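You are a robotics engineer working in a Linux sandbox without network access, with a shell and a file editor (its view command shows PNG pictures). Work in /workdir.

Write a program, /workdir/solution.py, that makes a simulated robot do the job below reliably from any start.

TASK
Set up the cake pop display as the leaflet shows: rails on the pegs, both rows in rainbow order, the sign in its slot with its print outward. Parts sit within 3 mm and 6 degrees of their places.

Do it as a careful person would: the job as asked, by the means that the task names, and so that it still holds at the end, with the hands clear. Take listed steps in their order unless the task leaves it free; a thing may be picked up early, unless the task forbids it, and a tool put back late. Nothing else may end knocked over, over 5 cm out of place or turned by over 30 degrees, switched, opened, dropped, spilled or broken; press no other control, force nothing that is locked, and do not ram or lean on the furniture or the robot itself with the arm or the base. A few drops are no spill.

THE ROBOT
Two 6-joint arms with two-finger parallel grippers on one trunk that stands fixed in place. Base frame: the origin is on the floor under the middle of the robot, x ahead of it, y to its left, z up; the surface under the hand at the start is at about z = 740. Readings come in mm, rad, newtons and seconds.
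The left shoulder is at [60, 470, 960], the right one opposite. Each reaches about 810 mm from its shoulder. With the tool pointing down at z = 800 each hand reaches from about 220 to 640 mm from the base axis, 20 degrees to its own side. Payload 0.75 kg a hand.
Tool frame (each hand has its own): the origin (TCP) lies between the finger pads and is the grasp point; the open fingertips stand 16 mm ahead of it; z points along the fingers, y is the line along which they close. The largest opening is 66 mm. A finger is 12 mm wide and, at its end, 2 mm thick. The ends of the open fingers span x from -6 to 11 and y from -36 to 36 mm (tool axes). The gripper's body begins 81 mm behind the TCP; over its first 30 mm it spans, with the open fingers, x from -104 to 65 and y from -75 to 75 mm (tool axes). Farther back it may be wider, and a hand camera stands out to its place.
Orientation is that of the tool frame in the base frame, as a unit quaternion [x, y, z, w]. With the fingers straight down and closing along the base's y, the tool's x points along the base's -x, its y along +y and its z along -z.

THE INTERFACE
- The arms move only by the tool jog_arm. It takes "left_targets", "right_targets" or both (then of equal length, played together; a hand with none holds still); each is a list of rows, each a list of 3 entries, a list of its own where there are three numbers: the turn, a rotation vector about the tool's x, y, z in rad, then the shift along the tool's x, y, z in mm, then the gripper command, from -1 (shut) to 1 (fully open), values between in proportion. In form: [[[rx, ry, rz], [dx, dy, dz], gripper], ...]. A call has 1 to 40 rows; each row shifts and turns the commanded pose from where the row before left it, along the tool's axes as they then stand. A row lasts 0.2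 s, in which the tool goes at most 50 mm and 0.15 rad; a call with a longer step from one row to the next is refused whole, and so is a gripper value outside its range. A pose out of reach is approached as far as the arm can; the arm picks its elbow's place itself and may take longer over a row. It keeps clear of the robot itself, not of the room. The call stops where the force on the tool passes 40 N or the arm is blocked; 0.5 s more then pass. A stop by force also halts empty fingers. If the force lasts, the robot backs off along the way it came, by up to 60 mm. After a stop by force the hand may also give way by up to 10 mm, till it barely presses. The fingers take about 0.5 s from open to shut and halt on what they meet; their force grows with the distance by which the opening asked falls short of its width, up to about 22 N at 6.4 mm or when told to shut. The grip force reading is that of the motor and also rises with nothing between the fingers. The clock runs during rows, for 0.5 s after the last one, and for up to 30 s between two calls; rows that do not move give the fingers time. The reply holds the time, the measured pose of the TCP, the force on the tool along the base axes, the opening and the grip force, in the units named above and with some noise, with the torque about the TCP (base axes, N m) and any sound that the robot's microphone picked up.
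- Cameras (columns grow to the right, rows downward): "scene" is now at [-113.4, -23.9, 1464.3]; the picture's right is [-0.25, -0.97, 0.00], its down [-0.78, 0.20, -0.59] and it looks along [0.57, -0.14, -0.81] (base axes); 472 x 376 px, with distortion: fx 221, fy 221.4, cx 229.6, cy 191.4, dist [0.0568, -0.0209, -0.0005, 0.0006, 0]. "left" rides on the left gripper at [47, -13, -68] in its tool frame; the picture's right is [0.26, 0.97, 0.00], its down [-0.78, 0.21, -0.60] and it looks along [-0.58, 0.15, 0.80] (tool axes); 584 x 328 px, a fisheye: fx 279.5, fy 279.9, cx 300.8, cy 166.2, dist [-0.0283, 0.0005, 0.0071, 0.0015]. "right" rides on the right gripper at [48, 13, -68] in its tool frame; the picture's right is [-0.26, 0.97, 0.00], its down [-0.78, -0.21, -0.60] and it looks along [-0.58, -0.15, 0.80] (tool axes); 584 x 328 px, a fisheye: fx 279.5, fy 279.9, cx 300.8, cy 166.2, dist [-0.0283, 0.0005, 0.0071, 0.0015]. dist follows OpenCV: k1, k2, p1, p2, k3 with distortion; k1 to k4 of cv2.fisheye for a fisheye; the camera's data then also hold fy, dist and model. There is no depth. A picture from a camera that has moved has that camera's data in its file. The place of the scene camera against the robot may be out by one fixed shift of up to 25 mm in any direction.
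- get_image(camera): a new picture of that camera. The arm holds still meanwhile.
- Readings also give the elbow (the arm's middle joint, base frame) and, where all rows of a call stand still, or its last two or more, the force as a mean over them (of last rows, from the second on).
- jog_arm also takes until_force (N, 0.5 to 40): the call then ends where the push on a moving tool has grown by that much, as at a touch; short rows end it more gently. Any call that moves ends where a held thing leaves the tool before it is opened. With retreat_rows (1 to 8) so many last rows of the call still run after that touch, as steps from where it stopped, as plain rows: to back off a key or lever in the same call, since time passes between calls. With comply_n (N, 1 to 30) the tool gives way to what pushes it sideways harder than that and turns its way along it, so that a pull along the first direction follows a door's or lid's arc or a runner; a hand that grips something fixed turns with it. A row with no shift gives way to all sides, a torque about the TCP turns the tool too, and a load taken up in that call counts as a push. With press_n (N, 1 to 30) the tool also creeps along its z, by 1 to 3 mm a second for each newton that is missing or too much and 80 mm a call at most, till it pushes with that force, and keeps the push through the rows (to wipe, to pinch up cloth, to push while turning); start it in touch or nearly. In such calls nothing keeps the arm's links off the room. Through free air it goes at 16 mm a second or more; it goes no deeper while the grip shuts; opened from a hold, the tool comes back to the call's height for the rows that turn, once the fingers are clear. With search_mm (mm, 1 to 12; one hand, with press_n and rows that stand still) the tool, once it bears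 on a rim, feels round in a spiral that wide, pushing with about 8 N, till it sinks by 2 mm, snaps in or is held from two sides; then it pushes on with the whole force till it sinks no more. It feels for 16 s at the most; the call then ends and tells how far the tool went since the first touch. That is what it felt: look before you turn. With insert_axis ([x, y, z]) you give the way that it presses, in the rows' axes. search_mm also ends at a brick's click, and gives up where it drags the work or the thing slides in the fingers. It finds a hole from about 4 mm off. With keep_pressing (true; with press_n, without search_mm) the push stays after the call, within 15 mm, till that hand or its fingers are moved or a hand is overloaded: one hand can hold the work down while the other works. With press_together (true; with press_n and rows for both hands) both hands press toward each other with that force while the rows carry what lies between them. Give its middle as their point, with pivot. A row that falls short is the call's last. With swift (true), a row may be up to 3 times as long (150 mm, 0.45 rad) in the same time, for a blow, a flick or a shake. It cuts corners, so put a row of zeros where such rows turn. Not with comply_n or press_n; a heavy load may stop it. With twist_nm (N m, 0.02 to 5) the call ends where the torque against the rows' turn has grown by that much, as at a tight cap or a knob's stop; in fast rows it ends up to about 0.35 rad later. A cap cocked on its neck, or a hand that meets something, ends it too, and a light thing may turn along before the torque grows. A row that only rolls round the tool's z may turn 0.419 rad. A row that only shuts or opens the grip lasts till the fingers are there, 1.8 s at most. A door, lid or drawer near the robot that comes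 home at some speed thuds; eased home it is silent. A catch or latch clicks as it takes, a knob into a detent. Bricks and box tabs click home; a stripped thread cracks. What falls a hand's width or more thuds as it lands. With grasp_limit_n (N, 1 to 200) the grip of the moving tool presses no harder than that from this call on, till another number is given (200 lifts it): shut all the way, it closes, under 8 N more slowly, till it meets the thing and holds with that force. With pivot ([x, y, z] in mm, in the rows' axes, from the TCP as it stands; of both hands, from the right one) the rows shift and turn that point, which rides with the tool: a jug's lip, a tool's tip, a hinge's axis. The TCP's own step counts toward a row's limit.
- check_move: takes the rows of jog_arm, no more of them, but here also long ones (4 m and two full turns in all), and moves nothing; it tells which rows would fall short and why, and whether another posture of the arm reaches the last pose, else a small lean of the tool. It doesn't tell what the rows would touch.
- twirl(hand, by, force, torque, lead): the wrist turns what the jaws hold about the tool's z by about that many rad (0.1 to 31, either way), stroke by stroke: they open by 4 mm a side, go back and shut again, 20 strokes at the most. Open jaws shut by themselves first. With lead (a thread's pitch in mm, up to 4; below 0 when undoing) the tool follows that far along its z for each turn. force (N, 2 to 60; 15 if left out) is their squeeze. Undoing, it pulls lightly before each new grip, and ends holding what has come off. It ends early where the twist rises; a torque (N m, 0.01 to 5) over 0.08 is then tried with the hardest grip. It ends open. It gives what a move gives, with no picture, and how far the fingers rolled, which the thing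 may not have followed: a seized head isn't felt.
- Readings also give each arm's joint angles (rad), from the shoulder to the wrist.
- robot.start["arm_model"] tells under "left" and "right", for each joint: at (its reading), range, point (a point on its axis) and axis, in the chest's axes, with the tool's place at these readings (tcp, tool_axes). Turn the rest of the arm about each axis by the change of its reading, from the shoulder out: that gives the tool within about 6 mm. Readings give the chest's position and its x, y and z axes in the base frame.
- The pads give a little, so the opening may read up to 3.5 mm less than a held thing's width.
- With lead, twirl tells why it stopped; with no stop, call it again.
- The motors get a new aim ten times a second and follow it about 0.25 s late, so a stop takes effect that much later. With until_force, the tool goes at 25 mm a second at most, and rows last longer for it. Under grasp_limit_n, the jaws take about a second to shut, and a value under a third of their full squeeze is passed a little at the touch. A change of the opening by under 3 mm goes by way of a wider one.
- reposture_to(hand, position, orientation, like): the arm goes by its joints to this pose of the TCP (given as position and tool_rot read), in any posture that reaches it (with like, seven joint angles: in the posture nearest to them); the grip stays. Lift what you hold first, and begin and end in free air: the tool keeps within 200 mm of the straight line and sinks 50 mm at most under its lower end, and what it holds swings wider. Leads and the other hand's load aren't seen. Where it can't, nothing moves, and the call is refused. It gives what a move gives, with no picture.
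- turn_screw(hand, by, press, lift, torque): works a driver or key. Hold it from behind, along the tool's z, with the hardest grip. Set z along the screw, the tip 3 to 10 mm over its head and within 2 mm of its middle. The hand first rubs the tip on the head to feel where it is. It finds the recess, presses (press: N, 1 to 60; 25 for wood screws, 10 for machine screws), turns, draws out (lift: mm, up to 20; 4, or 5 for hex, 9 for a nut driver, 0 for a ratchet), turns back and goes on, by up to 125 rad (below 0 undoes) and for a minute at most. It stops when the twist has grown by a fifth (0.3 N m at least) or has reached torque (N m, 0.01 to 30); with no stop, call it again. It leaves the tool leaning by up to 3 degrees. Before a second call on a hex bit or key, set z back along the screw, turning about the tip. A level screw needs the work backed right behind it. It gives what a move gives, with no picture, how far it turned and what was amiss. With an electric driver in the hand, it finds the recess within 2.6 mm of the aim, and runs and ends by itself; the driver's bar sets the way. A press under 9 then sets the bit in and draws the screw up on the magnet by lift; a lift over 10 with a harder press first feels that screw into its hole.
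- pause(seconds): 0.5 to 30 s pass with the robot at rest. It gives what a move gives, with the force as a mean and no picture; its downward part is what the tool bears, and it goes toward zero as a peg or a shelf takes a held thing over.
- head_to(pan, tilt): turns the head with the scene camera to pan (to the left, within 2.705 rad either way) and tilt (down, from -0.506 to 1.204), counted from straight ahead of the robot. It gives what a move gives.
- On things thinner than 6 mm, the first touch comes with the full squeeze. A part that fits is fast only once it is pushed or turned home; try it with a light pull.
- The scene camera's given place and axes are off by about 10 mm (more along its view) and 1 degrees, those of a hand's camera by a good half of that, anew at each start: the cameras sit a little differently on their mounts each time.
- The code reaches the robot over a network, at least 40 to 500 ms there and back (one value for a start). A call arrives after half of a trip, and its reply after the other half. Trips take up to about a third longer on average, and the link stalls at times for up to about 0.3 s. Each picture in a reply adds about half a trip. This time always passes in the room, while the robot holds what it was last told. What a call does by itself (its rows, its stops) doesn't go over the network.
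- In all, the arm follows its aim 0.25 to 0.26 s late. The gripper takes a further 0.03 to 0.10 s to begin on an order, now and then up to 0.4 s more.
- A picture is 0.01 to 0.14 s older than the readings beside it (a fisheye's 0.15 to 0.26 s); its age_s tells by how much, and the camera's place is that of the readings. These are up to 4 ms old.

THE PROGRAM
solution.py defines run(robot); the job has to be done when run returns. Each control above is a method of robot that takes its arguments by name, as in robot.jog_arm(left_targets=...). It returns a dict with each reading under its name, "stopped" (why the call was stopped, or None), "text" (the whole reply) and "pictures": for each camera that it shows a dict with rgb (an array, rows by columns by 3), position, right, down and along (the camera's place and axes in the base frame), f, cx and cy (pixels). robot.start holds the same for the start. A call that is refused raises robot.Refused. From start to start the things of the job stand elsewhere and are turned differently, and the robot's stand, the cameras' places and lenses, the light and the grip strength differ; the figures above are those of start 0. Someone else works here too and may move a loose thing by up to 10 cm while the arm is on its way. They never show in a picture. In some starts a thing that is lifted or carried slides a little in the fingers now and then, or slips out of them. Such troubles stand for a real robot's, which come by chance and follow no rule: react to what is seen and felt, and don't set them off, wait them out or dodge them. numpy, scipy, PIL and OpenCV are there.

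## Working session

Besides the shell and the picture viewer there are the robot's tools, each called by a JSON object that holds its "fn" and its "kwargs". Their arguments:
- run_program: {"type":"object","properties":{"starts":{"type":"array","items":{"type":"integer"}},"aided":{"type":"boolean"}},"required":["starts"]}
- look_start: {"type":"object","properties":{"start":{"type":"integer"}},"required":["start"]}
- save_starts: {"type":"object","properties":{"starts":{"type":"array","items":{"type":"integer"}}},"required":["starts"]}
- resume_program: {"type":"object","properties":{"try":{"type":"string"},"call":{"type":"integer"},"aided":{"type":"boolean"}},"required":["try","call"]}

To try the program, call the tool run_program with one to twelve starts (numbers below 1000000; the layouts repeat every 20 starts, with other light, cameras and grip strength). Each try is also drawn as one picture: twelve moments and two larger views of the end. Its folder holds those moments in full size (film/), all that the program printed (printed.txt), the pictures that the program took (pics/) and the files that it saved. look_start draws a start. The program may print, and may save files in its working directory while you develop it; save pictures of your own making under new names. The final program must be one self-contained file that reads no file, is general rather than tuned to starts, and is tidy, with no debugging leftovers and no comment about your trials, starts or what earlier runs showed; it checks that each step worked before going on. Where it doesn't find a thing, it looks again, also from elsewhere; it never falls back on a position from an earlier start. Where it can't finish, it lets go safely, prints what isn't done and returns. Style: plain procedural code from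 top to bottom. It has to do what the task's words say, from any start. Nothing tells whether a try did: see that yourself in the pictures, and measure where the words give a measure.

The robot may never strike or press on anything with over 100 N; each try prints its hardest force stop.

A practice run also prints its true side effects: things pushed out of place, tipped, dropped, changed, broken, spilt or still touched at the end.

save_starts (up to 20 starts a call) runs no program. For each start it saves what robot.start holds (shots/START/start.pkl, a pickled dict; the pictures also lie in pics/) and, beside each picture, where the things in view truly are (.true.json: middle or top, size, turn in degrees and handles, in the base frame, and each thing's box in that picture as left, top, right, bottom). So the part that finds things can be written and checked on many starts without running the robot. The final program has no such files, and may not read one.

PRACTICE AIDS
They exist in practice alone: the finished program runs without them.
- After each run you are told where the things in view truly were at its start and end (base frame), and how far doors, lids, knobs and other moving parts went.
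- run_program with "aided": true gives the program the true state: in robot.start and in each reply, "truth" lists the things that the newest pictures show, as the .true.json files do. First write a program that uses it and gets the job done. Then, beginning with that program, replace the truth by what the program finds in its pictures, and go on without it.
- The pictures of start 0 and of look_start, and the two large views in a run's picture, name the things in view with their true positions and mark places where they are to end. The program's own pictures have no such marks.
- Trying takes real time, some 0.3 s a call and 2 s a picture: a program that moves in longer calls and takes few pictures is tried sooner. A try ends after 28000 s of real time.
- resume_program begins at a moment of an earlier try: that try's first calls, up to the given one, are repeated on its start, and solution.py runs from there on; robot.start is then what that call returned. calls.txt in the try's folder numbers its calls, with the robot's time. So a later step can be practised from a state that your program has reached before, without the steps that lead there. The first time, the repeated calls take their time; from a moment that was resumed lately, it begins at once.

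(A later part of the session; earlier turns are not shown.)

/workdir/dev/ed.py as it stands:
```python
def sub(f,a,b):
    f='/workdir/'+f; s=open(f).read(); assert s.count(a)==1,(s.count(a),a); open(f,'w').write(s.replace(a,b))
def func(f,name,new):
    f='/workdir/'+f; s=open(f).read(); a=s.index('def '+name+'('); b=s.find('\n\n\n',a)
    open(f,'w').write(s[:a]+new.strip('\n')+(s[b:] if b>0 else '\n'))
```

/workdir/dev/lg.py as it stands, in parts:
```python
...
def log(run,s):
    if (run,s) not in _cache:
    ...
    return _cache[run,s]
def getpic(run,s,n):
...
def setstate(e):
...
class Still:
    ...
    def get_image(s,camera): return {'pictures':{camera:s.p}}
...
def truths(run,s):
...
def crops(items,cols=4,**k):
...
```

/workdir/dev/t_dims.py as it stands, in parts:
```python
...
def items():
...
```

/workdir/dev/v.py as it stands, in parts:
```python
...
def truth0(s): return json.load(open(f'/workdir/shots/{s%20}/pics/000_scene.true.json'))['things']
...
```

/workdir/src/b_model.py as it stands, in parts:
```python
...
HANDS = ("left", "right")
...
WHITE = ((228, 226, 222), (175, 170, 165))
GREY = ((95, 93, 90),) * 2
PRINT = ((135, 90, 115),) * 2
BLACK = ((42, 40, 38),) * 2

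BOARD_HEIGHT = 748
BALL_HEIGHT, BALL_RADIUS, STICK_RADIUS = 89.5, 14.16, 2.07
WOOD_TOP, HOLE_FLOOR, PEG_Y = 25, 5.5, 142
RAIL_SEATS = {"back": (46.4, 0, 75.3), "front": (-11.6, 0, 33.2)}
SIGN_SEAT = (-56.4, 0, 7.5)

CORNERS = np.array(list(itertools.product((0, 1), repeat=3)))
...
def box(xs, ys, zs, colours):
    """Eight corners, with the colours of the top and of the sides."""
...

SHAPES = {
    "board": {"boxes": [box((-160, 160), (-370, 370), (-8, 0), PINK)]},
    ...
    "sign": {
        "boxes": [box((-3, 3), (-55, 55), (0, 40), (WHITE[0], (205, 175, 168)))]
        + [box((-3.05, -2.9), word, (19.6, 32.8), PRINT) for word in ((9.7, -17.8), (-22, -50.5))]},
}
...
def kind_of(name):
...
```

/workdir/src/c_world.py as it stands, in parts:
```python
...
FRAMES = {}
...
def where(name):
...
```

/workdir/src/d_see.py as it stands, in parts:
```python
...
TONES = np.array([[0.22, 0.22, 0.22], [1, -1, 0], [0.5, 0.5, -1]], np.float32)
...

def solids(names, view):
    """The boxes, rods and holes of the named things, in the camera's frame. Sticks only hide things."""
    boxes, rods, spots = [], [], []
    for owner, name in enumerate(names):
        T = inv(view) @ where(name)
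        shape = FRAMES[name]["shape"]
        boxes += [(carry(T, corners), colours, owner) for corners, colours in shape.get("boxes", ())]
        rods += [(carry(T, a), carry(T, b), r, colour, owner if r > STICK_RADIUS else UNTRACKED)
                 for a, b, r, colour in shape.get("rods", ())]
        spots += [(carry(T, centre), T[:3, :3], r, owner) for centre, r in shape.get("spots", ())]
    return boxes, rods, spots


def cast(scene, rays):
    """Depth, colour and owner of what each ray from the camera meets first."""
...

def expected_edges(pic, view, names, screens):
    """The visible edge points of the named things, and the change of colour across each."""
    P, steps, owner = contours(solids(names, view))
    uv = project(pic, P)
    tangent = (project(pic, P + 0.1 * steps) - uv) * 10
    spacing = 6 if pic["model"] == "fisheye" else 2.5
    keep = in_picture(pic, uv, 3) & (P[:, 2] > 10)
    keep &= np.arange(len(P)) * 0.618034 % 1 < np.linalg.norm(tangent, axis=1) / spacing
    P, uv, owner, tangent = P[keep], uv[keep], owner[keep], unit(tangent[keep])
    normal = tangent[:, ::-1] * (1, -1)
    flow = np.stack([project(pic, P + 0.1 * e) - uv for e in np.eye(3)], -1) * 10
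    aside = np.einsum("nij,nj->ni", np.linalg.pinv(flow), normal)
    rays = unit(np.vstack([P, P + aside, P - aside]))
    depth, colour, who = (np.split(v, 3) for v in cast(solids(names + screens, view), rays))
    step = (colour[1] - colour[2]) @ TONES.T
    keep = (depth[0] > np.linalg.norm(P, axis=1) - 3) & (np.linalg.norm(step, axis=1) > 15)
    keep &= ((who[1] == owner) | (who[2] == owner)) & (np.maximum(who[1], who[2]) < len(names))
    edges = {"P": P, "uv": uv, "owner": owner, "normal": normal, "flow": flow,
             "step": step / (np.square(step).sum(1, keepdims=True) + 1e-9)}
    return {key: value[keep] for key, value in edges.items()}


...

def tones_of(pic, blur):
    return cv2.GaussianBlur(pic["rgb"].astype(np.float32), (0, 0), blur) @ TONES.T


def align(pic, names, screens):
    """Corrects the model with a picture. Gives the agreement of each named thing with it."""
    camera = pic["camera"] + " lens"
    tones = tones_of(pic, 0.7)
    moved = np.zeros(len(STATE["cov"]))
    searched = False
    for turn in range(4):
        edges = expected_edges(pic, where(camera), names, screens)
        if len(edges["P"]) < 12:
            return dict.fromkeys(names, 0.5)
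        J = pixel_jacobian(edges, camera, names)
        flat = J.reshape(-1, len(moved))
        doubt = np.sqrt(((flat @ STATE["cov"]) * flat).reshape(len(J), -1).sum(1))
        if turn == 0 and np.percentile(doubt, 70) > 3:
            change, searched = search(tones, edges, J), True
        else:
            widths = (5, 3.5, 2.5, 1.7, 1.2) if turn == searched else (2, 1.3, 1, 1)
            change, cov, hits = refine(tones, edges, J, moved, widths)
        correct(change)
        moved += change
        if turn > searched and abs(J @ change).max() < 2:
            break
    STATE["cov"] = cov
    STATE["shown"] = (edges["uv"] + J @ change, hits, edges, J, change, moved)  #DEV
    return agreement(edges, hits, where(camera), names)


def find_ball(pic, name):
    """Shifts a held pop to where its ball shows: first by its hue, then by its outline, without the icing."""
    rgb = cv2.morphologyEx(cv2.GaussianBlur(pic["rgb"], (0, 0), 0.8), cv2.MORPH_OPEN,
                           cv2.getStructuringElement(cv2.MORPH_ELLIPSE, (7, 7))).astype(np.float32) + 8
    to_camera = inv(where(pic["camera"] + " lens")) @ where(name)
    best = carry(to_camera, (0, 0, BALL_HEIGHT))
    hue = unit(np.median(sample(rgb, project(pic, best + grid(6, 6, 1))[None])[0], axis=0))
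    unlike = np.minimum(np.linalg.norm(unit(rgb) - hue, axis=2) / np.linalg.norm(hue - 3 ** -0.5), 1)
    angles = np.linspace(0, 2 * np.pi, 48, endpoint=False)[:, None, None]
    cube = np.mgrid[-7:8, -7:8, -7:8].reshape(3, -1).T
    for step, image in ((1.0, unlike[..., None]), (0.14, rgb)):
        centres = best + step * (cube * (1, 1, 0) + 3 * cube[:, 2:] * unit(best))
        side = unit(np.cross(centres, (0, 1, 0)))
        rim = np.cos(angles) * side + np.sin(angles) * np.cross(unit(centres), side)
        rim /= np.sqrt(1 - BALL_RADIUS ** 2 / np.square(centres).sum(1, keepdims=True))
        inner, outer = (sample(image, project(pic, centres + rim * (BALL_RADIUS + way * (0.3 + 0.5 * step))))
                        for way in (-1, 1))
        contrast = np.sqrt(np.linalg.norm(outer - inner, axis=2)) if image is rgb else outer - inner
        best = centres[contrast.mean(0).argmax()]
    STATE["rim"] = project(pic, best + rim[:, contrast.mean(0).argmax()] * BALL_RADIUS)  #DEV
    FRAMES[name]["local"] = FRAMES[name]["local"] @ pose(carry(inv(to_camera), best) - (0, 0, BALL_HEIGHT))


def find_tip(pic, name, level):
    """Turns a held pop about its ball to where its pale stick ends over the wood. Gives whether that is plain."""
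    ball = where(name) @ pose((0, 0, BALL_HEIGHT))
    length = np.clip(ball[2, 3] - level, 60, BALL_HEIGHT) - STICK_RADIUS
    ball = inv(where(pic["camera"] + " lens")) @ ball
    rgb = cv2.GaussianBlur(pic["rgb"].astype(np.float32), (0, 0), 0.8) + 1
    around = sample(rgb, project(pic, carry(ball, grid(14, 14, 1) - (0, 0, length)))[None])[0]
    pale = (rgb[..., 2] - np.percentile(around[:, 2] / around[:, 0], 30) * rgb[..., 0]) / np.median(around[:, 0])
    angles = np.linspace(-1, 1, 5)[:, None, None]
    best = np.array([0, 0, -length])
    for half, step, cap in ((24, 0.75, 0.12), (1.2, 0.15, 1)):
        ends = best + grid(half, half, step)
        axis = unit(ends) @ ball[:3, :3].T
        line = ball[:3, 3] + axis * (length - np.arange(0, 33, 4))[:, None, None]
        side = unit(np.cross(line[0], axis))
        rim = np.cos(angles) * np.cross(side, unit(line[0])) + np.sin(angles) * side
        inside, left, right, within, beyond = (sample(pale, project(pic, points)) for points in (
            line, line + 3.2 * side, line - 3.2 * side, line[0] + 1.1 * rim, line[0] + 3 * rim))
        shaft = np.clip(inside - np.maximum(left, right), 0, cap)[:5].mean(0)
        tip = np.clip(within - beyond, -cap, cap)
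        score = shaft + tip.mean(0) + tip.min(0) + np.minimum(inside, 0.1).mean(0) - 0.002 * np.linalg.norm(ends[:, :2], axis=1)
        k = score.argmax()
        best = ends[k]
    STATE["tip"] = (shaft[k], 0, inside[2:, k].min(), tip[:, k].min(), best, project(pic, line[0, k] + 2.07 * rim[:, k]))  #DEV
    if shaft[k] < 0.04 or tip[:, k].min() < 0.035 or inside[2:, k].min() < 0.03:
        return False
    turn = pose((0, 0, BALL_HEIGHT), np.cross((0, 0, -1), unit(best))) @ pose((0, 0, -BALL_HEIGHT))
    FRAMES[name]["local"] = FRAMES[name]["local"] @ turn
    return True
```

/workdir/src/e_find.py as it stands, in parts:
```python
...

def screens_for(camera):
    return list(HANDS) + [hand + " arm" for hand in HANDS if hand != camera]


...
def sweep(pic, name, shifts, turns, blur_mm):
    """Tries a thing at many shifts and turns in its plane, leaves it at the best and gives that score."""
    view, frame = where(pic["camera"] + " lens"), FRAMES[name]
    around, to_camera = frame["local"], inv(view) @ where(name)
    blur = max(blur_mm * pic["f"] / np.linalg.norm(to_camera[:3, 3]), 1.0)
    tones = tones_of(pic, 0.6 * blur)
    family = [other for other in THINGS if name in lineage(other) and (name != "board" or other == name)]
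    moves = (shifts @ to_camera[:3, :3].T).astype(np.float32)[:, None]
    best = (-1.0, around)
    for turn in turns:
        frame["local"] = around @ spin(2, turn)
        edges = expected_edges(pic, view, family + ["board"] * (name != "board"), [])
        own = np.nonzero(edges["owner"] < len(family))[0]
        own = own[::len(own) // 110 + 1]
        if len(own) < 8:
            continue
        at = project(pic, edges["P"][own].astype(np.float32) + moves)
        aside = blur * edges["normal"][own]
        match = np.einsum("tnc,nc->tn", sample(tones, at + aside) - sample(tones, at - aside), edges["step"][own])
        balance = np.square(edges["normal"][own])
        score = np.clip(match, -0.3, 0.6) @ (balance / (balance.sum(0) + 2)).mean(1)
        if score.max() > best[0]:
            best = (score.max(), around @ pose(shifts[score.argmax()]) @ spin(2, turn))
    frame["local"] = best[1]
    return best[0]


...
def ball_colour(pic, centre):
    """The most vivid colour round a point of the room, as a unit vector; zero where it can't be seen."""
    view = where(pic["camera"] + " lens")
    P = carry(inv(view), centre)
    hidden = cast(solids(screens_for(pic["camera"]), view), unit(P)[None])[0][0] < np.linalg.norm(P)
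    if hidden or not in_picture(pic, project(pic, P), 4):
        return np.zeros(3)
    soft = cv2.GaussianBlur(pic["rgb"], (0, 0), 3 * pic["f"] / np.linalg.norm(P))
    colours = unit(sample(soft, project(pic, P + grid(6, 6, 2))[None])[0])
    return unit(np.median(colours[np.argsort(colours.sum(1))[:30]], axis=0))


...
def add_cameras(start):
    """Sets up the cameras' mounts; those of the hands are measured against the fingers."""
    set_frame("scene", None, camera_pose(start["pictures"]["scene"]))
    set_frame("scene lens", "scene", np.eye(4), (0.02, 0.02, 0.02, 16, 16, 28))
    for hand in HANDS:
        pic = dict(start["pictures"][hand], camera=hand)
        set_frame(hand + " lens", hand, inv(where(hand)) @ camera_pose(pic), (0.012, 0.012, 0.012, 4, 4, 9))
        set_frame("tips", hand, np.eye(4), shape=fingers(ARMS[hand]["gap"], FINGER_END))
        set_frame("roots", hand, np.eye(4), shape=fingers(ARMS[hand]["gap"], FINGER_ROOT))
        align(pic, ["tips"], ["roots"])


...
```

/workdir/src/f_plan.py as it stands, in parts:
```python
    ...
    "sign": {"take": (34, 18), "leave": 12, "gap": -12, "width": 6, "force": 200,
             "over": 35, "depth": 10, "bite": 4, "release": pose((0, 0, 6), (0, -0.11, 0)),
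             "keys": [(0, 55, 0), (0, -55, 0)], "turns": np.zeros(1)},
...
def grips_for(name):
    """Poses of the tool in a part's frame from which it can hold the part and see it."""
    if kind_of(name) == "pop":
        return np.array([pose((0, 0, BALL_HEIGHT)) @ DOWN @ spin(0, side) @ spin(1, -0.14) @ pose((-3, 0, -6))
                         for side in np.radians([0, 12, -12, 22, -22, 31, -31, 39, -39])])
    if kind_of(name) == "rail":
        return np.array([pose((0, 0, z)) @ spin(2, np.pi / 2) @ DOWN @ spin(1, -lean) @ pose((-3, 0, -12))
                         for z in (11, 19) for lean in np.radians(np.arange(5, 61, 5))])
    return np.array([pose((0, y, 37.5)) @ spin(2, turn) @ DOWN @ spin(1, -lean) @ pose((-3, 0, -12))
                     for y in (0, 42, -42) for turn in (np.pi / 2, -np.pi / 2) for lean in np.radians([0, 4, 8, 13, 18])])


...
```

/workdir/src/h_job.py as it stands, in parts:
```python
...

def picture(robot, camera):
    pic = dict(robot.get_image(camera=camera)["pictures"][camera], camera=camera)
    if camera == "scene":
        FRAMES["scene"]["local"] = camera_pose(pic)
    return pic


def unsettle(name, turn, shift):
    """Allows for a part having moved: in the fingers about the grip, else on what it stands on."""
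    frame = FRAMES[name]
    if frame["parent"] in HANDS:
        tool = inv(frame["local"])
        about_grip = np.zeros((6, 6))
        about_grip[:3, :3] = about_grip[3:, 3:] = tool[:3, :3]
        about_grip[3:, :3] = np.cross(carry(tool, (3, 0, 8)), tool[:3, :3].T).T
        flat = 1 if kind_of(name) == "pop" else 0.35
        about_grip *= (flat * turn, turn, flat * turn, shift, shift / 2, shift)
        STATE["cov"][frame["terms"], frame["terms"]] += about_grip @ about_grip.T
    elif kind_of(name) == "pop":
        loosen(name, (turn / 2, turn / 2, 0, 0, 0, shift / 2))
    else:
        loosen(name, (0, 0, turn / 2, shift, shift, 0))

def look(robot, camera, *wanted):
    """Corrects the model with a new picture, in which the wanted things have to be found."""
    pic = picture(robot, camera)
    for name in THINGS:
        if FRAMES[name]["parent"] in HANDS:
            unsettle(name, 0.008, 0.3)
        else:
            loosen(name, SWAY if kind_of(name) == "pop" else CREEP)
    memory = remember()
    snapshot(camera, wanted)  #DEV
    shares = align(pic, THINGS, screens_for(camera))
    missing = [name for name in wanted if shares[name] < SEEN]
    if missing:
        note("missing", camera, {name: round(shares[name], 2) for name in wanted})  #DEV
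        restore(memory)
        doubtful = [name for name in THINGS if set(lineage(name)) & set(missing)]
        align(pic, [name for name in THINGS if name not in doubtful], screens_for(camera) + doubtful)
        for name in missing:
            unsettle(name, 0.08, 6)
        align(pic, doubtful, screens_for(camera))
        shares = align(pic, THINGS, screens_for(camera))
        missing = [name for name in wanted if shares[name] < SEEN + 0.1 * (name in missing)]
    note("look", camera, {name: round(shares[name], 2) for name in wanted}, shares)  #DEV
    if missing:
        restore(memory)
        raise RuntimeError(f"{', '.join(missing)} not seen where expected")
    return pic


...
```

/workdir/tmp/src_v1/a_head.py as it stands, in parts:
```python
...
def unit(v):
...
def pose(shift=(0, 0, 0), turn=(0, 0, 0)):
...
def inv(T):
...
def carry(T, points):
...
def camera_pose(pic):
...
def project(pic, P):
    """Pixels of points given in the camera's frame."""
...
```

View /workdir/tmp/m.png

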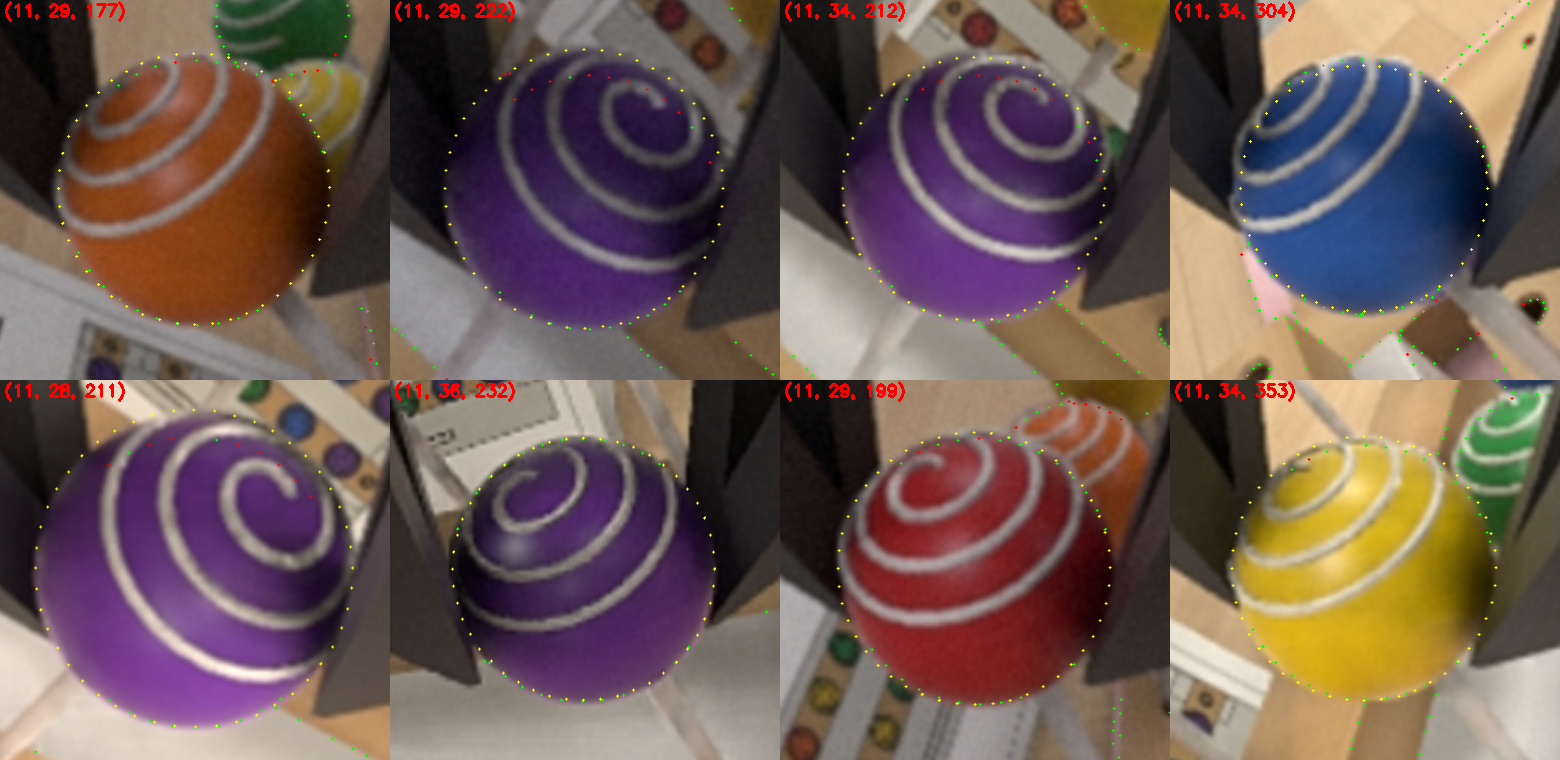

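```bash
cd /workdir/dev; cat > t_reg.py <<'E'
exec(open('lg.py').read())
exec(os.environ.get('X',''))
def one(rs):
    run,s=rs;out=[];last={}
    def nt(*a):
        if a[0]=='look': last['sh']=a[3]
        if a[0]=='missing': last['m']=1
    globals()['note']=nt
    k=0
    for e in log(run,s):
        if e[2]=='state' and e[3] in HANDS and e[4]:
            name=e[4][0];par=e[5][name]['parent'];tag=kind_of(name)+(' own' if par==e[3] else ' other' if par in HANDS else ' free')
            k+=1
            if tag=='pop own' and k%4: continue
            c,w=setstate(e);p=getpic(run,s,e[0]);last.clear()
            try: look(Still(p),c,*w)
            except RuntimeError: pass
            d=0
            if tag=='pop free':
                b=where(name)[2,3];find_ball(p,name);d=where(name)[2,3]-b
            out.append((tag,s,e[0],last['sh'].get(name,1),last['sh']['stand'],last.get('m',0),d))
    return out
from multiprocessing import Pool
R=sum(Pool(2).map(one,eval(sys.argv[1])),[])
for tag in sorted({r[0] for r in R}):
    r=[x for x in R if x[0]==tag];a=np.array([x[3:] for x in r])
    print(tag,len(r),'mean %.2f p10 %.2f stand %.2f miss %d'%(a[:,0].mean(),np.percentile(a[:,0],10),a[:,1].mean(),a[:,2].sum()),' '.join('%d#%d:%.2f'%x[1:4] for x in sorted(r,key=lambda x:x[3])[:6]))
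    if tag=='pop free': print('   dz',np.percentile(a[:,3],[2,16,50,84,98]))
E
S="[(11,26),(11,28),(11,34),(11,21)]"; time python t_reg.py "$S"
python - <<'E'
exec(open('ed.py').read())
sub('src/d_see.py','''    depth, colour, who = (np.split(v, 3) for v in cast(solids(names + screens, view), rays))
    step = (colour[1] - colour[2]) @ TONES.T
    keep = (depth[0] > np.linalg.norm(P, axis=1) - 3) & (np.linalg.norm(step, axis=1) > 15)
''','''    depth, colour, who = (np.split(v, 3) for v in cast(solids(names + screens, view), rays))
    step = (colour[1] - colour[2]) @ TONES.T
    keep = (depth[0] > np.linalg.norm(P, axis=1) - 3) & (np.linalg.norm(step, axis=1) > 15)
    keep &= ~behind_robot(pic, rays * np.hstack(depth)[:, None]).reshape(3, -1).any(0)
''')
sub('src/d_see.py','''def expected_edges(pic, view, names, screens):
    """The visible edge points of the named things, and the change of colour across each."""
''','''def behind_robot(pic, P):
    """Which points an arm hides: its outline is drawn generously, so the picture has to be dark there too."""
    robot = solids([*HANDS] + [hand + " arm" for hand in HANDS if hand != pic["camera"]], lens_of(pic))
    u, v = np.clip(project(pic, P), 0, np.array(pic["dark"].shape[::-1]) - 1).round().astype(int).T
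    return (cast(robot, unit(P))[0] < np.linalg.norm(P, axis=1)) & pic["dark"][v, u]


def expected_edges(pic, names, screens):
    """The visible edge points of the named things, and the change of colour across each."""
    view = lens_of(pic)
''')
sub('src/d_see.py','''def solids(''','''def picture(robot, camera):
    pic = robot.get_image(camera=camera)["pictures"][camera]
    if camera == "scene":
        FRAMES["scene"]["local"] = camera_pose(pic)
    return prepared(pic, camera)


def prepared(pic, camera):
    """A picture with a copy that is rid of thin bright lines, such as the icing, and a map of its dark parts."""
    soft = cv2.GaussianBlur(pic["rgb"].astype(np.float32), (0, 0), 0.7)
    disc = cv2.getStructuringElement(cv2.MORPH_ELLIPSE, (7, 7))
    plain = soft if camera == "scene" or NOOPEN else cv2.morphologyEx(soft, cv2.MORPH_OPEN, disc)
    dark = cv2.erode(soft.max(2), disc) < 0.45 * np.percentile(soft.max(2), 95)
    return dict(pic, camera=camera, soft=soft, plain=plain, dark=dark)


NOOPEN=0
def lens_of(pic):
    return where(pic["camera"] + " lens")


def solids(''')
func('src/d_see.py','tones_of','XXX')
sub('src/d_see.py','XXX\n\n\n','')
sub('src/d_see.py','def align(pic, names, screens):','def align(pic, names, screens=()):')
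sub('src/d_see.py','tones_of(pic, 0.7)','pic["plain"] @ TONES.T')
sub('src/d_see.py','expected_edges(pic, where(camera), names, screens)','expected_edges(pic, names, list(screens))')
func('src/e_find.py','screens_for','XXX');sub('src/e_find.py','XXX\n\n\n','')
sub('src/e_find.py','tones_of(pic, 0.6 * blur)','cv2.GaussianBlur(pic["plain"], (0, 0), 0.5 * blur) @ TONES.T')
sub('src/e_find.py','expected_edges(pic, view, family','expected_edges(pic, family')
sub('src/e_find.py','''    view = where(pic["camera"] + " lens")
    P = carry(inv(view), centre)
    hidden = cast(solids(screens_for(pic["camera"]), view), unit(P)[None])[0][0] < np.linalg.norm(P)
    if hidden or''','''    P = carry(inv(lens_of(pic)), centre)
    if behind_robot(pic, P[None])[0] or''')
sub('src/e_find.py','pic = dict(start["pictures"][hand], camera=hand)','pic = prepared(start["pictures"][hand], hand)\n        pic["dark"][:] = False')
func('src/h_job.py','picture','XXX');sub('src/h_job.py','XXX\n\n\n','')
import re
for f in ('e_find','h_job'):
    f=f'/workdir/src/{f}.py';s=open(f).read()
    s=s.replace('screens_for(camera) + doubtful','doubtful');s=re.sub(r', screens_for\([^)]*\)','',s);open(f,'w').write(s)
E
X="NOOPEN=1" python t_reg.py "$S"; python t_reg.py "$S"
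```

```text
pop free 123 mean 0.81 p10 0.72 stand 0.73 miss 0 21#225:0.58 21#89:0.65 34#206:0.68 21#96:0.69 34#318:0.70 28#184:0.70
   dz [-5.67 -2.09 -0.06  2.36  4.46]
pop own 43 mean 0.80 p10 0.68 stand 0.86 miss 0 34#218:0.55 28#211:0.56 21#153:0.66 34#326:0.67 21#241:0.68 21#354:0.71
rail free 23 mean 0.82 p10 0.71 stand 0.72 miss 0 26#142:0.54 21#37:0.61 26#148:0.70 28#30:0.74 21#31:0.74 34#33:0.75
rail other 64 mean 0.72 p10 0.50 stand 0.69 miss 6 26#65:0.06 26#47:0.09 26#27:0.11 26#108:0.11 26#126:0.48 26#137:0.49
sign free 9 mean 0.66 p10 0.53 stand 0.60 miss 0 34#395:0.53 28#390:0.53 21#417:0.65 34#373:0.69 21#391:0.69 34#370:0.70
sign other 18 mean 0.61 p10 0.49 stand 0.77 miss 1 28#388:0.47 28#377:0.48 28#375:0.50 28#363:0.50 21#415:0.51 28#365:0.54
pop free 123 mean 0.81 p10 0.73 stand 0.73 miss 0 21#89:0.61 21#225:0.62 21#250:0.68 34#206:0.68 21#96:0.69 34#318:0.70
   dz [-5.7  -2.15 -0.06  2.36  4.53]
pop own 43 mean 0.80 p10 0.68 stand 0.86 miss 0 34#218:0.55 28#211:0.60 21#153:0.66 34#326:0.67 21#241:0.68 21#354:0.71
rail free 23 mean 0.83 p10 0.71 stand 0.78 miss 0 21#37:0.61 26#148:0.70 26#142:0.71 28#30:0.74 21#31:0.74 34#33:0.75
rail other 64 mean 0.77 p10 0.59 stand 0.75 miss 2 26#171:0.18 26#161:0.32 28#16:0.55 26#37:0.57 28#41:0.58 28#25:0.58
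sign free 9 mean 0.67 p10 0.53 stand 0.63 miss 0 34#395:0.53 28#390:0.53 34#373:0.67 21#417:0.68 21#391:0.69 34#370:0.70
sign other 18 mean 0.64 p10 0.54 stand 0.80 miss 0 28#388:0.47 21#415:0.51 28#385:0.55 34#390:0.57 28#365:0.58 28#377:0.58
pop free 123 mean 0.82 p10 0.72 stand 0.67 miss 0 34#235:0.65 21#113:0.65 21#275:0.65 21#225:0.66 28#223:0.66 21#96:0.69
   dz [-5.66 -1.39 -0.04  1.61  4.02]
pop own 43 mean 0.77 p10 0.69 stand 0.83 miss 0 34#218:0.49 28#211:0.52 21#354:0.61 21#231:0.65 34#121:0.69 28#150:0.70
rail free 23 mean 0.81 p10 0.62 stand 0.69 miss 0 28#30:0.60 21#31:0.61 21#37:0.61 34#33:0.63 26#142:0.68 26#148:0.70
rail other 64 mean 0.73 p10 0.55 stand 0.70 miss 3 26#171:0.15 26#161:0.32 26#37:0.50 26#16:0.51 28#25:0.52 26#75:0.53
sign free 9 mean 0.63 p10 0.52 stand 0.55 miss 0 21#417:0.52 34#395:0.52 28#390:0.57 34#373:0.64 21#391:0.67 28#358:0.67
sign other 18 mean 0.57 p10 0.48 stand 0.74 miss 2 28#388:0.46 34#390:0.48 21#415:0.49 34#393:0.49 34#387:0.52 21#406:0.53
real	0m27.720s
user	0m41.698s
sys	0m4.415s
```

```bash
cd /workdir/dev; python - <<'E'
exec(open('ed.py').read())
sub('src/d_see.py',' or NOOPEN','');sub('src/d_see.py','NOOPEN=0\n','')
sub('src/d_see.py','    return dict(pic, camera=camera, soft=soft, plain=plain, dark=dark)','    return dict(pic, camera=camera, soft=soft, plain=plain, dark=dark, tones=np.dstack([soft @ TONES.T, plain @ TONES.T]))')
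sub('src/d_see.py','pic["plain"] @ TONES.T','pic["tones"]')
sub('src/e_find.py','cv2.GaussianBlur(pic["plain"], (0, 0), 0.5 * blur) @ TONES.T','cv2.GaussianBlur(pic["tones"], (0, 0), 0.5 * blur)')
sub('src/d_see.py','''    keep &= ~behind''','''    iced = np.array([kind_of(name) == "pop" for name in names])[owner, None]
    step = np.hstack([step * ~iced, step * iced])
    keep &= ~behind''')
sub('src/d_see.py','''    rgb = cv2.morphologyEx(cv2.GaussianBlur(pic["rgb"], (0, 0), 0.8), cv2.MORPH_OPEN,
                           cv2.getStructuringElement(cv2.MORPH_ELLIPSE, (7, 7))).astype(np.float32) + 8
    to_camera = inv(where(pic["camera"] + " lens")) @ where(name)
''','''    rgb = pic["plain"] + 8
    to_camera = inv(lens_of(pic)) @ where(name)
''')
sub('src/d_see.py','''    ball = inv(where(pic["camera"] + " lens")) @ ball
    rgb = cv2.GaussianBlur(pic["rgb"].astype(np.float32), (0, 0), 0.8) + 1
''','''    ball = inv(lens_of(pic)) @ ball
    rgb = pic["soft"] + 1
''')
sub('src/b_model.py','89.5, 14.16,','89.5, 14.3,')
sub('dev/t_reg.py',"if tag=='pop free':\n","if tag=='pop free' and np.linalg.norm(carry(inv(where(c))@where(name),(0,0,89)))<20:\n")
sub('dev/t_reg.py',"np.percentile(a[:,3],[2,16,50,84,98]))","np.percentile(a[a[:,3]!=0,3],[2,16,50,84,98]),['%d#%d:%.1f'%(x[1],x[2],x[6]) for x in r if abs(x[6])>3])")
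E
S="[(11,29),(11,28),(11,34),(11,21)]"; python t_reg.py "$S"; python - <<'E'
exec(open('lg.py').read())
crops([(11,28,365),(11,28,388),(11,34,395),(11,21,413),(11,28,358),(11,28,385)],2,name='sign',sc=3,half=(70,45),z=20,both=True)
E
```

```text
multiprocessing.pool.RemoteTraceback: 
"""
Traceback (most recent call last):
  File "/workdir/dev/t_reg.py", line 20, in one
    b=where(name)[2,3];find_ball(p,name);d=where(name)[2,3]-b
                       ~~~~~~~~~^^^^^^^^
  File "/workdir/src/d_see.py", line 265, in find_ball
    rgb = pic["plain"] + 8
          ~~~^^^^^^^^^
KeyError: 'plain'
"""

The above exception was the direct cause of the following exception:

Traceback (most recent call last):
  File "/workdir/dev/t_reg.py", line 24, in <module>
    R=sum(Pool(2).map(one,eval(sys.argv[1])),[])
          ~~~~~~~~~~~^^^^^^^^^^^^^^^^^^^^^^^
KeyError: 'plain'
```

View /workdir/tmp/m.png

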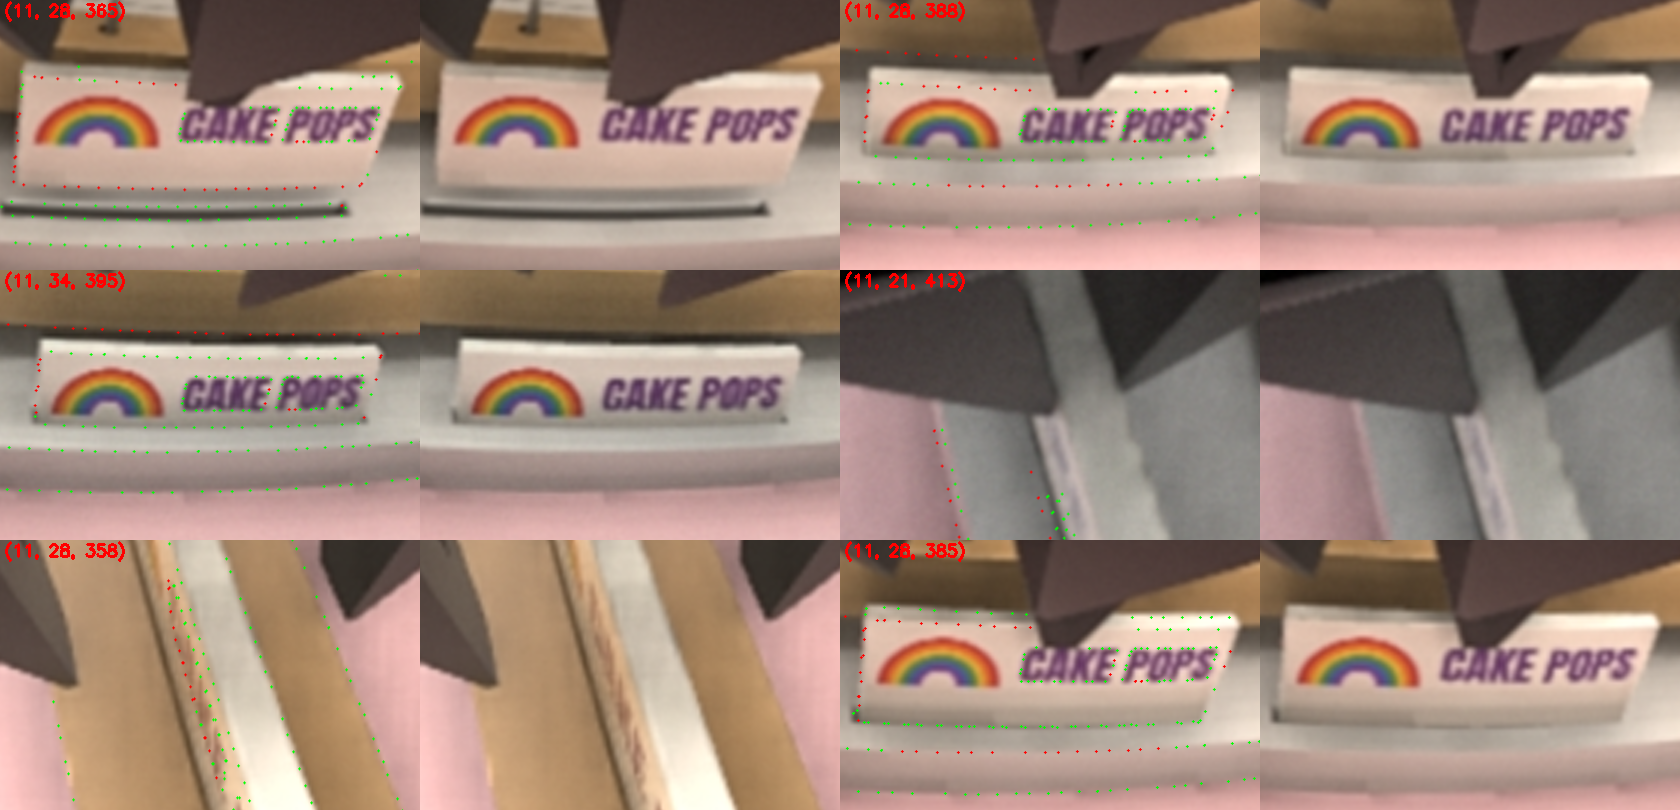

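```bash
cd /workdir/dev; python - <<'E'
exec(open('lg.py').read())
T=[(n,t) for n,t in truths(10,4) if t]
print(T[-1][1][3]); 
import collections
tr=collections.defaultdict(list)
for n,t in T:
    for x in t:
        if 'pop' in x['name']:
            c=x['centre']
            if any(abs(c[2]-z)<1.5 for z in(805.5,839,881)): tr[x['name'][:6],round(c[2]/20),round(c[1]/400)].append((n,c[0],c[1]))
for k,v in tr.items():
    o=[v[0]]
    for a in v[1:]:
        if a[1:]!=o[-1][1:]: o.append(a)
    print(k,len(v),len(o),' '.join('%d:%g,%g'%a for a in o[:9]))
E
```

```text
{'name': 'red cake pop', 'centre': [537.0, 63.0, 880.0], 'size': [30.0, 28.0, 103.0], 'yaw': -128.0, 'tilt': 4, 'foot_top_z': [828.0, 932.0]}
('red ca', 40, 0) 203 1 1:402,178
('orange', 40, 1) 183 1 1:400,238
('yellow', 40, 0) 428 1 1:522,182
('green ', 40, 1) 407 1 1:460,240
('blue c', 40, 0) 361 2 1:462,180 361:463,180
('purple', 40, 1) 224 1 1:520,242
('red ca', 40, -1) 273 2 1:477,-284 273:478,-283
('orange', 40, -1) 335 2 1:479,-344 162:479,-343
('yellow', 40, -1) 76 1 1:537,-282
('green ', 40, -1) 96 2 1:539,-342 96:539,-341
('blue c', 40, -1) 132 2 1:417,-286 96:417,-285
('purple', 40, -1) 162 1 1:419,-345
('yellow', 42, -1) 1 1 77:536,-282
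('yellow', 44, 0) 816 4 88:537,-28 89:537,-26 193:536,-26 564:536,-25
('green ', 42, -1) 1 1 97:538,-340
('green ', 44, 0) 783 4 121:541,-73 123:541,-72 282:541,-71 509:542,-71
('blue c', 42, -1) 1 1 133:416,-286
('blue c', 44, 0) 752 4 152:543,-119 154:544,-118 511:543,-118 520:543,-117
('purple', 42, -1) 1 1 163:418,-345
('purple', 44, 0) 732 3 172:544,-165 174:545,-164 500:545,-163
('orange', 42, 1) 1 1 184:399,239
('orange', 44, 0) 711 4 193:537,16 215:538,16 467:539,16 566:539,17
('red ca', 44, 0) 689 2 215:537,62 566:537,63
('purple', 42, 0) 653 13 242:481,15 253:482,15 263:487,-168 321:487,-166 386:488,-166 387:487,-166 396:488,-166 416:487,-166 489:487,-165
('red ca', 42, -1) 1 1 274:477,-284
('red ca', 42, 0) 577 10 327:477,64 386:478,64 387:477,64 416:476,64 533:476,65 544:475,65 572:474,65 573:477,65 584:481,65
('orange', 42, -1) 1 1 336:478,-345
('orange', 42, 0) 552 9 352:481,17 375:482,17 387:481,17 396:482,17 416:481,18 516:481,19 572:480,19 584:482,19 585:481,19
('blue c', 42, 0) 521 11 362:462,180 375:483,-32 386:484,-32 396:486,-121 416:486,-120 503:486,-119 520:485,-119 572:484,-119 573:486,-119
('green ', 42, 1) 1 1 408:460,241
('green ', 42, 0) 486 49 418:483,-78 420:484,-78 466:484,-77 468:484,-78 470:483,-77 473:484,-77 479:484,-78 484:484,-77 485:484,-78
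('yellow', 42, 0) 458 8 429:521,182 447:480,-31 485:479,-31 555:478,-31 572:477,-31 573:480,-31 584:484,-31 585:483,-31
```

```bash
cd /workdir/dev; python - <<'E'
exec(open('lg.py').read())
for run,s in((10,4),(10,12)):
    T=[(n,t) for n,t in truths(run,s) if t]
    print([(x['name'][:3],x['centre'][:2],x.get('tilt')) for x in T[2][1] if 'pop' in x['name']])
    seats=[e[0] for e in log(run,s) if e[2]=='seated'][2:]
    br=[e for e in log(run,s) if e[2]=='bring']
    for n in seats:
        b=[e for e in br if e[0]<n][-1];col=b[3].split()[1];out=[]
        for m,t in T:
            if n-5<=m<=n+1 or m==n+40:
                rails=[x for x in t if 'rail' in x['name']]
                for x in t:
                    if col in x['name']:
                        for r in rails:
                            d=np.array(x['centre'])-carry(pose(r['centre'],(0,0,np.radians(r['yaw']+90))),b[5][:3,3]*(1,1,0))
                            if np.linalg.norm(d[:2])<9: out.append('%d:(%.1f,%.1f,%.0f)%s'%(m-n,*d,x.get('tilt')))
        print(col[:3],b[6][0][0],*out)
E
```

```text
[('red', [402.0, 178.0], 2), ('ora', [400.0, 238.0], 2), ('yel', [522.0, 182.0], 2), ('gre', [460.0, 240.0], 2), ('blu', [462.0, 180.0], 2), ('pur', [520.0, 242.0], 2), ('red', [477.0, -284.0], 2), ('ora', [479.0, -344.0], 2), ('yel', [537.0, -282.0], 3), ('gre', [539.0, -342.0], 2), ('blu', [417.0, -286.0], 2), ('pur', [419.0, -345.0], 2)]Traceback (most recent call last):
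  File "<stdin>", line 15, in <module>
IndexError: too many indices for array: array is 1-dimensional, but 2 were indexed
```

```bash
cd /workdir/dev; cat > t_lean.py <<'E'
exec(open('lg.py').read())
for run,s in eval(sys.argv[1]):
    T=[(n,t) for n,t in truths(run,s) if t]
    seats=[e[0] for e in log(run,s) if e[2]=='seated'][2:]
    br=[e for e in log(run,s) if e[2]=='bring']
    for n in seats:
        b=[e for e in br if e[0]<n][-1];out=[]
        if 'pop' not in b[3]: continue
        col=b[3].split()[1]
        for m,t in T:
            if n-4<=m<=n or m==n+40:
                rails=[x for x in t if 'rail' in x['name']]
                for x in t:
                    if col in x['name']:
                        for r in rails:
                            d=np.array(x['centre'])-carry(pose(r['centre'],(0,0,np.radians(r['yaw']+90))),b[5]*(1,1,0))
                            if np.linalg.norm(d[:2])<9: out.append('%d:(%.0f,%.0f,%.0f)%s'%(m-n,*d,x.get('tilt')))
        print(col[:3],b[6][0][0],*out)
E
python t_lean.py "[(10,4)]"; python - <<'E'
exec(open('/workdir/dev/v.py').read())
for s in (0,1,9,13): print([(x['centre'][:2],x.get('tilt')) for x in truth0(s) if 'pop' in x['name']])
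E
```

```text
yel r -4:(1,3,48)4 -3:(1,3,48)4 -2:(-1,0,44)2 -1:(-1,2,44)4 0:(-1,2,44)4 40:(-2,2,44)4
gre r -4:(0,1,44)1 -3:(0,1,44)1 -2:(0,2,44)2 -1:(0,2,44)2 0:(0,2,44)2 40:(1,2,44)3
blu r -4:(2,1,46)2 -3:(2,1,46)2 -2:(3,2,44)4 -1:(3,2,44)4 0:(3,2,44)4 40:(3,2,44)4
pur r -4:(1,1,45)2 -3:(1,1,45)2 -2:(2,2,44)4 -1:(2,2,44)4 0:(2,2,44)4 40:(2,2,44)4
ora l -4:(0,-2,46)3 -3:(0,-2,45)3 -2:(0,-2,44)3 -1:(0,-2,44)3 0:(0,-2,44)3 40:(1,-2,44)3
red l -4:(1,-2,47)3 -3:(1,-2,47)3 -2:(2,-2,44)3 -1:(2,-2,44)3 0:(2,-2,44)3 40:(2,-2,44)3
pur l -4:(1,-1,44)1 -3:(1,-1,44)1 -2:(1,-1,44)1 -1:(1,-1,44)1 0:(1,-1,44)1
pur r -4:(1,-0,45)2 -4:(2,2,44)4 -3:(1,-0,45)2 -3:(2,2,44)4 -2:(1,-0,44)2 -2:(2,2,44)4 -1:(1,-0,44)2 -1:(2,2,44)4 0:(1,-0,44)2 0:(2,2,44)4 40:(1,-0,44)2 40:(2,2,44)4
red r -4:(2,-2,44)3 -4:(-1,2,47)3 -3:(2,-2,44)3 -3:(-1,2,47)3 -2:(2,-2,44)3 -2:(-1,2,44)3 -1:(2,-2,44)3 -1:(-1,2,44)3 0:(2,-2,44)3 0:(-1,2,44)3 40:(2,-2,44)3 40:(0,2,44)3
ora r -4:(1,-2,44)3 -4:(0,0,47)1 -3:(1,-2,44)3 -3:(0,0,47)1 -2:(1,-2,44)3 -2:(1,1,44)3 -1:(1,-2,44)3 -1:(1,1,44)3 0:(1,-2,44)3 0:(1,1,44)3 40:(1,-2,44)3 40:(1,1,44)3
blu l -4:(2,-2,46)3 -3:(2,-2,46)3 -2:(2,-2,44)4 -1:(2,-2,44)4 0:(2,-2,44)4
blu r -4:(2,1,46)3 -4:(3,2,44)4 -3:(2,1,46)3 -3:(3,2,44)4 -2:(2,1,44)3 -2:(3,2,44)4 -1:(2,1,44)3 -1:(3,2,44)4 0:(2,1,44)3 0:(3,2,44)4 40:(3,2,44)4 40:(3,2,44)4
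gre l -4:(1,-2,45)4 -4:(1,3,44)4 -3:(1,-2,45)4 -3:(1,3,44)4 -2:(2,-2,44)4 -2:(1,3,44)4 -1:(2,-2,44)4 -1:(1,3,44)4 0:(2,-2,44)4 0:(1,3,44)4 40:(2,-2,44)4 40:(1,3,44)4
yel l -4:(1,-1,47)1 -4:(-2,2,44)4 -3:(1,-1,47)1 -3:(-2,2,44)4 -2:(-0,-1,44)2 -2:(-2,2,44)4 -1:(-0,-1,44)2 -1:(-2,2,44)4 0:(-0,-1,44)2 0:(-2,2,44)4 40:(-1,-1,44)3 40:(-2,2,44)4
[([396.0, 181.0], 2), ([394.0, 241.0], 2), ([517.0, 185.0], 2), ([454.0, 243.0], 2), ([456.0, 183.0], 2), ([514.0, 245.0], 2), ([471.0, -281.0], 2), ([473.0, -341.0], 2), ([531.0, -279.0], 3), ([533.0, -339.0], 2), ([411.0, -283.0], 2), ([413.0, -343.0], 2)]
[([408.0, 201.0], 2), ([408.0, 263.0], 2), ([528.0, 202.0], 2), ([468.0, 261.0], 3), ([468.0, 201.0], 3), ([528.0, 261.0], 3), ([468.0, -261.0], 2), ([468.0, -321.0], 2), ([528.0, -261.0], 2), ([528.0, -320.0], 3), ([408.0, -261.0], 2), ([408.0, -321.0], 3)]
[([408.0, 201.0], 2), ([408.0, 263.0], 2), ([528.0, 202.0], 2), ([468.0, 260.0], 3), ([468.0, 200.0], 3), ([528.0, 260.0], 3), ([468.0, -261.0], 2), ([468.0, -321.0], 2), ([528.0, -261.0], 2), ([528.0, -321.0], 3), ([408.0, -261.0], 2), ([408.0, -321.0], 3)]
[([408.0, 201.0], 2), ([408.0, 262.0], 2), ([528.0, 201.0], 2), ([468.0, 260.0], 3), ([468.0, 200.0], 3), ([528.0, 260.0], 3), ([468.0, -261.0], 2), ([468.0, -321.0], 2), ([528.0, -261.0], 2), ([528.0, -321.0], 3), ([408.0, -261.0], 2), ([408.0, -321.0], 3)]
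```

```bash
cd /workdir/dev; python - <<'E'
exec(open('ed.py').read())
# sign model
sub('src/b_model.py','SIGN_SEAT = (-56.4, 0, 7.5)','SIGN_SEAT = (-56.4, 0, 5)')
sub('src/b_model.py','PRINT = ((135, 90, 115),) * 2\n','PRINT = ((135, 90, 115),) * 2\nARCH = ((175, 105, 80),) * 2\n')
sub('src/b_model.py','''SHAPES = {''','''def arch_slice(low, high):
    """The part of the sign's printed rainbow between two angles."""
    angles = np.array([low, high])[CORNERS[:, 2]]
    return np.c_[-3.05 + 0.15 * CORNERS[:, 0], 33.5 + 17.8 * (2 * CORNERS[:, 1] - 1) * np.cos(angles),
                 17.3 + 18.2 * np.sin(angles)], ARCH


SHAPES = {''')
sub('src/b_model.py','''(WHITE[0], (205, 175, 168)))]
        + [box((-3.05, -2.9), word, (19.6, 32.8), PRINT) for word in ((9.7, -17.8), (-22, -50.5))]},''','''(WHITE[0], (215, 208, 203)))]
        + [box((-3.05, -2.9), word, (19.6, 32.8), PRINT) for word in ((9.7, -17.8), (-22, -50.5))]
        + [arch_slice(low, low + 0.44) for low in (0, 0.44, 0.88)]},''')
sub('src/f_plan.py','"depth": 10, "bite": 4, "release": pose((0, 0, 6), (0, -0.11, 0))','"depth": 12.5, "bite": 4, "release": pose((0, 0, 8.5), (0, -0.11, 0))')
sub('src/f_plan.py','pose((-3, 0, -6))','pose((-3, 0, -8.5))')
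sub('src/f_plan.py','39, -39])','39, -39, 46, -46])')
sub('dev/t_reg.py','find_ball(p,name)','find_ball(prepared(p,c),name)')
sub('dev/t_reg.py',"if tag=='pop own' and k%4: continue","if tag=='pop own' and k%4 or os.environ.get('K','') not in tag: continue")
E
S="[(11,29),(11,28),(11,34),(11,21)]"; python t_reg.py "$S"; python fake.py 0 0 0 0;  python - <<'E'
exec(open('lg.py').read())
for s in (21,28,29,33,38):
    L=[e for e in log(11,s) if e[2]=='look' and not e[4]][-2:]
    if s==29: L=[e for e in log(11,s) if e[2]=='look' and e[0] in(238,239)]
    print(s,' '.join(n.replace('pop ','')[:3]+':'+'/'.join('%d'%(100*e[5][n]) for e in L) for n in L[0][5]))
crops([(11,28,365),(11,28,388),(11,34,395),(11,28,385)],4,name='sign',sc=3,half=(70,45),z=20)
E
```

```text
pop free 150 mean 0.79 p10 0.69 stand 0.71 miss 7 29#247:0.07 29#253:0.09 29#241:0.09 29#235:0.09 29#259:0.23 29#265:0.23
   dz [-2.37 -0.48 -0.04  0.85  1.96] []
pop own 54 mean 0.77 p10 0.65 stand 0.85 miss 0 29#220:0.46 34#218:0.53 21#231:0.59 29#207:0.60 28#211:0.64 29#149:0.64
rail free 24 mean 0.84 p10 0.74 stand 0.78 miss 0 21#37:0.59 29#37:0.63 21#31:0.74 29#31:0.74 28#30:0.74 34#33:0.75
rail other 43 mean 0.79 p10 0.61 stand 0.74 miss 0 29#42:0.57 28#41:0.58 28#25:0.58 28#16:0.60 29#26:0.61 34#28:0.62
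sign free 9 mean 0.70 p10 0.59 stand 0.64 miss 0 34#373:0.57 28#355:0.59 21#391:0.64 28#358:0.67 34#370:0.70 21#388:0.70
sign other 18 mean 0.83 p10 0.78 stand 0.79 miss 0 28#375:0.73 21#415:0.75 28#363:0.80 28#388:0.81 21#412:0.82 28#377:0.82
rai2 r3/54/1 | rai1 r7/54/2 | yel1 r7/52/1 | gre1 r5/52/0 | blu1 r3/52/0 | pur1 r1/52/0 | ora2 l6/52/0 | red2 l4/52/0 | pur2 l3/52/0 | pur2 r4/52/0 | red1 r7/52/1 | ora1 r5/52/0 | blu2 l10/52/1 | gre2 l8/52/1 | yel2 l4/52/0 | sign r0/34/5 | t 443.0000000000012 cpu 8.93495243
21 boa:91/85 sta:90/83 rai:95/93 rai:83/83 blo:50/96 blo:96/86 res:50/78 sig:55/62 red:81/83 red:86/87 ora:85/86 ora:87/85 yel:86/67 yel:87/86 gre:86/85 gre:85/86 blu:82/87 blu:83/84 pur:83/85 pur:80/88
28 boa:88/87 sta:88/88 rai:91/90 rai:84/83 blo:50/96 blo:95/50 res:50/84 sig:55/69 red:88/83 red:87/85 ora:85/78 ora:80/74 yel:82/85 yel:86/87 gre:85/84 gre:69/87 blu:83/86 blu:82/87 pur:82/84 pur:69/87
29 boa:80/79 sta:74/70 rai:82/79 rai:39/58 blo:79/94 blo:88/85 res:50/84 sig:50/68 red:67/79 red:86/86 ora:50/87 ora:87/83 yel:32/32 yel:84/81 gre:85/86 gre:86/78 blu:84/87 blu:86/83 pur:68/86 pur:12/12
33 boa:88/88 sta:87/85 rai:93/93 rai:81/83 blo:50/96 blo:96/50 res:50/83 sig:55/68 red:85/84 red:87/86 ora:84/69 ora:79/68 yel:86/71 yel:86/87 gre:85/87 gre:85/86 blu:83/86 blu:83/87 pur:72/85 pur:77/84
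38 boa:87/85 sta:84/83 rai:87/92 rai:76/78 blo:50/96 blo:89/50 res:50/86 sig:54/61 red:81/79 red:86/85 ora:65/85 ora:80/76 yel:76/86 yel:66/86 gre:75/70 gre:44/50 blu:84/84 blu:82/88 pur:75/88 pur:84/83
```

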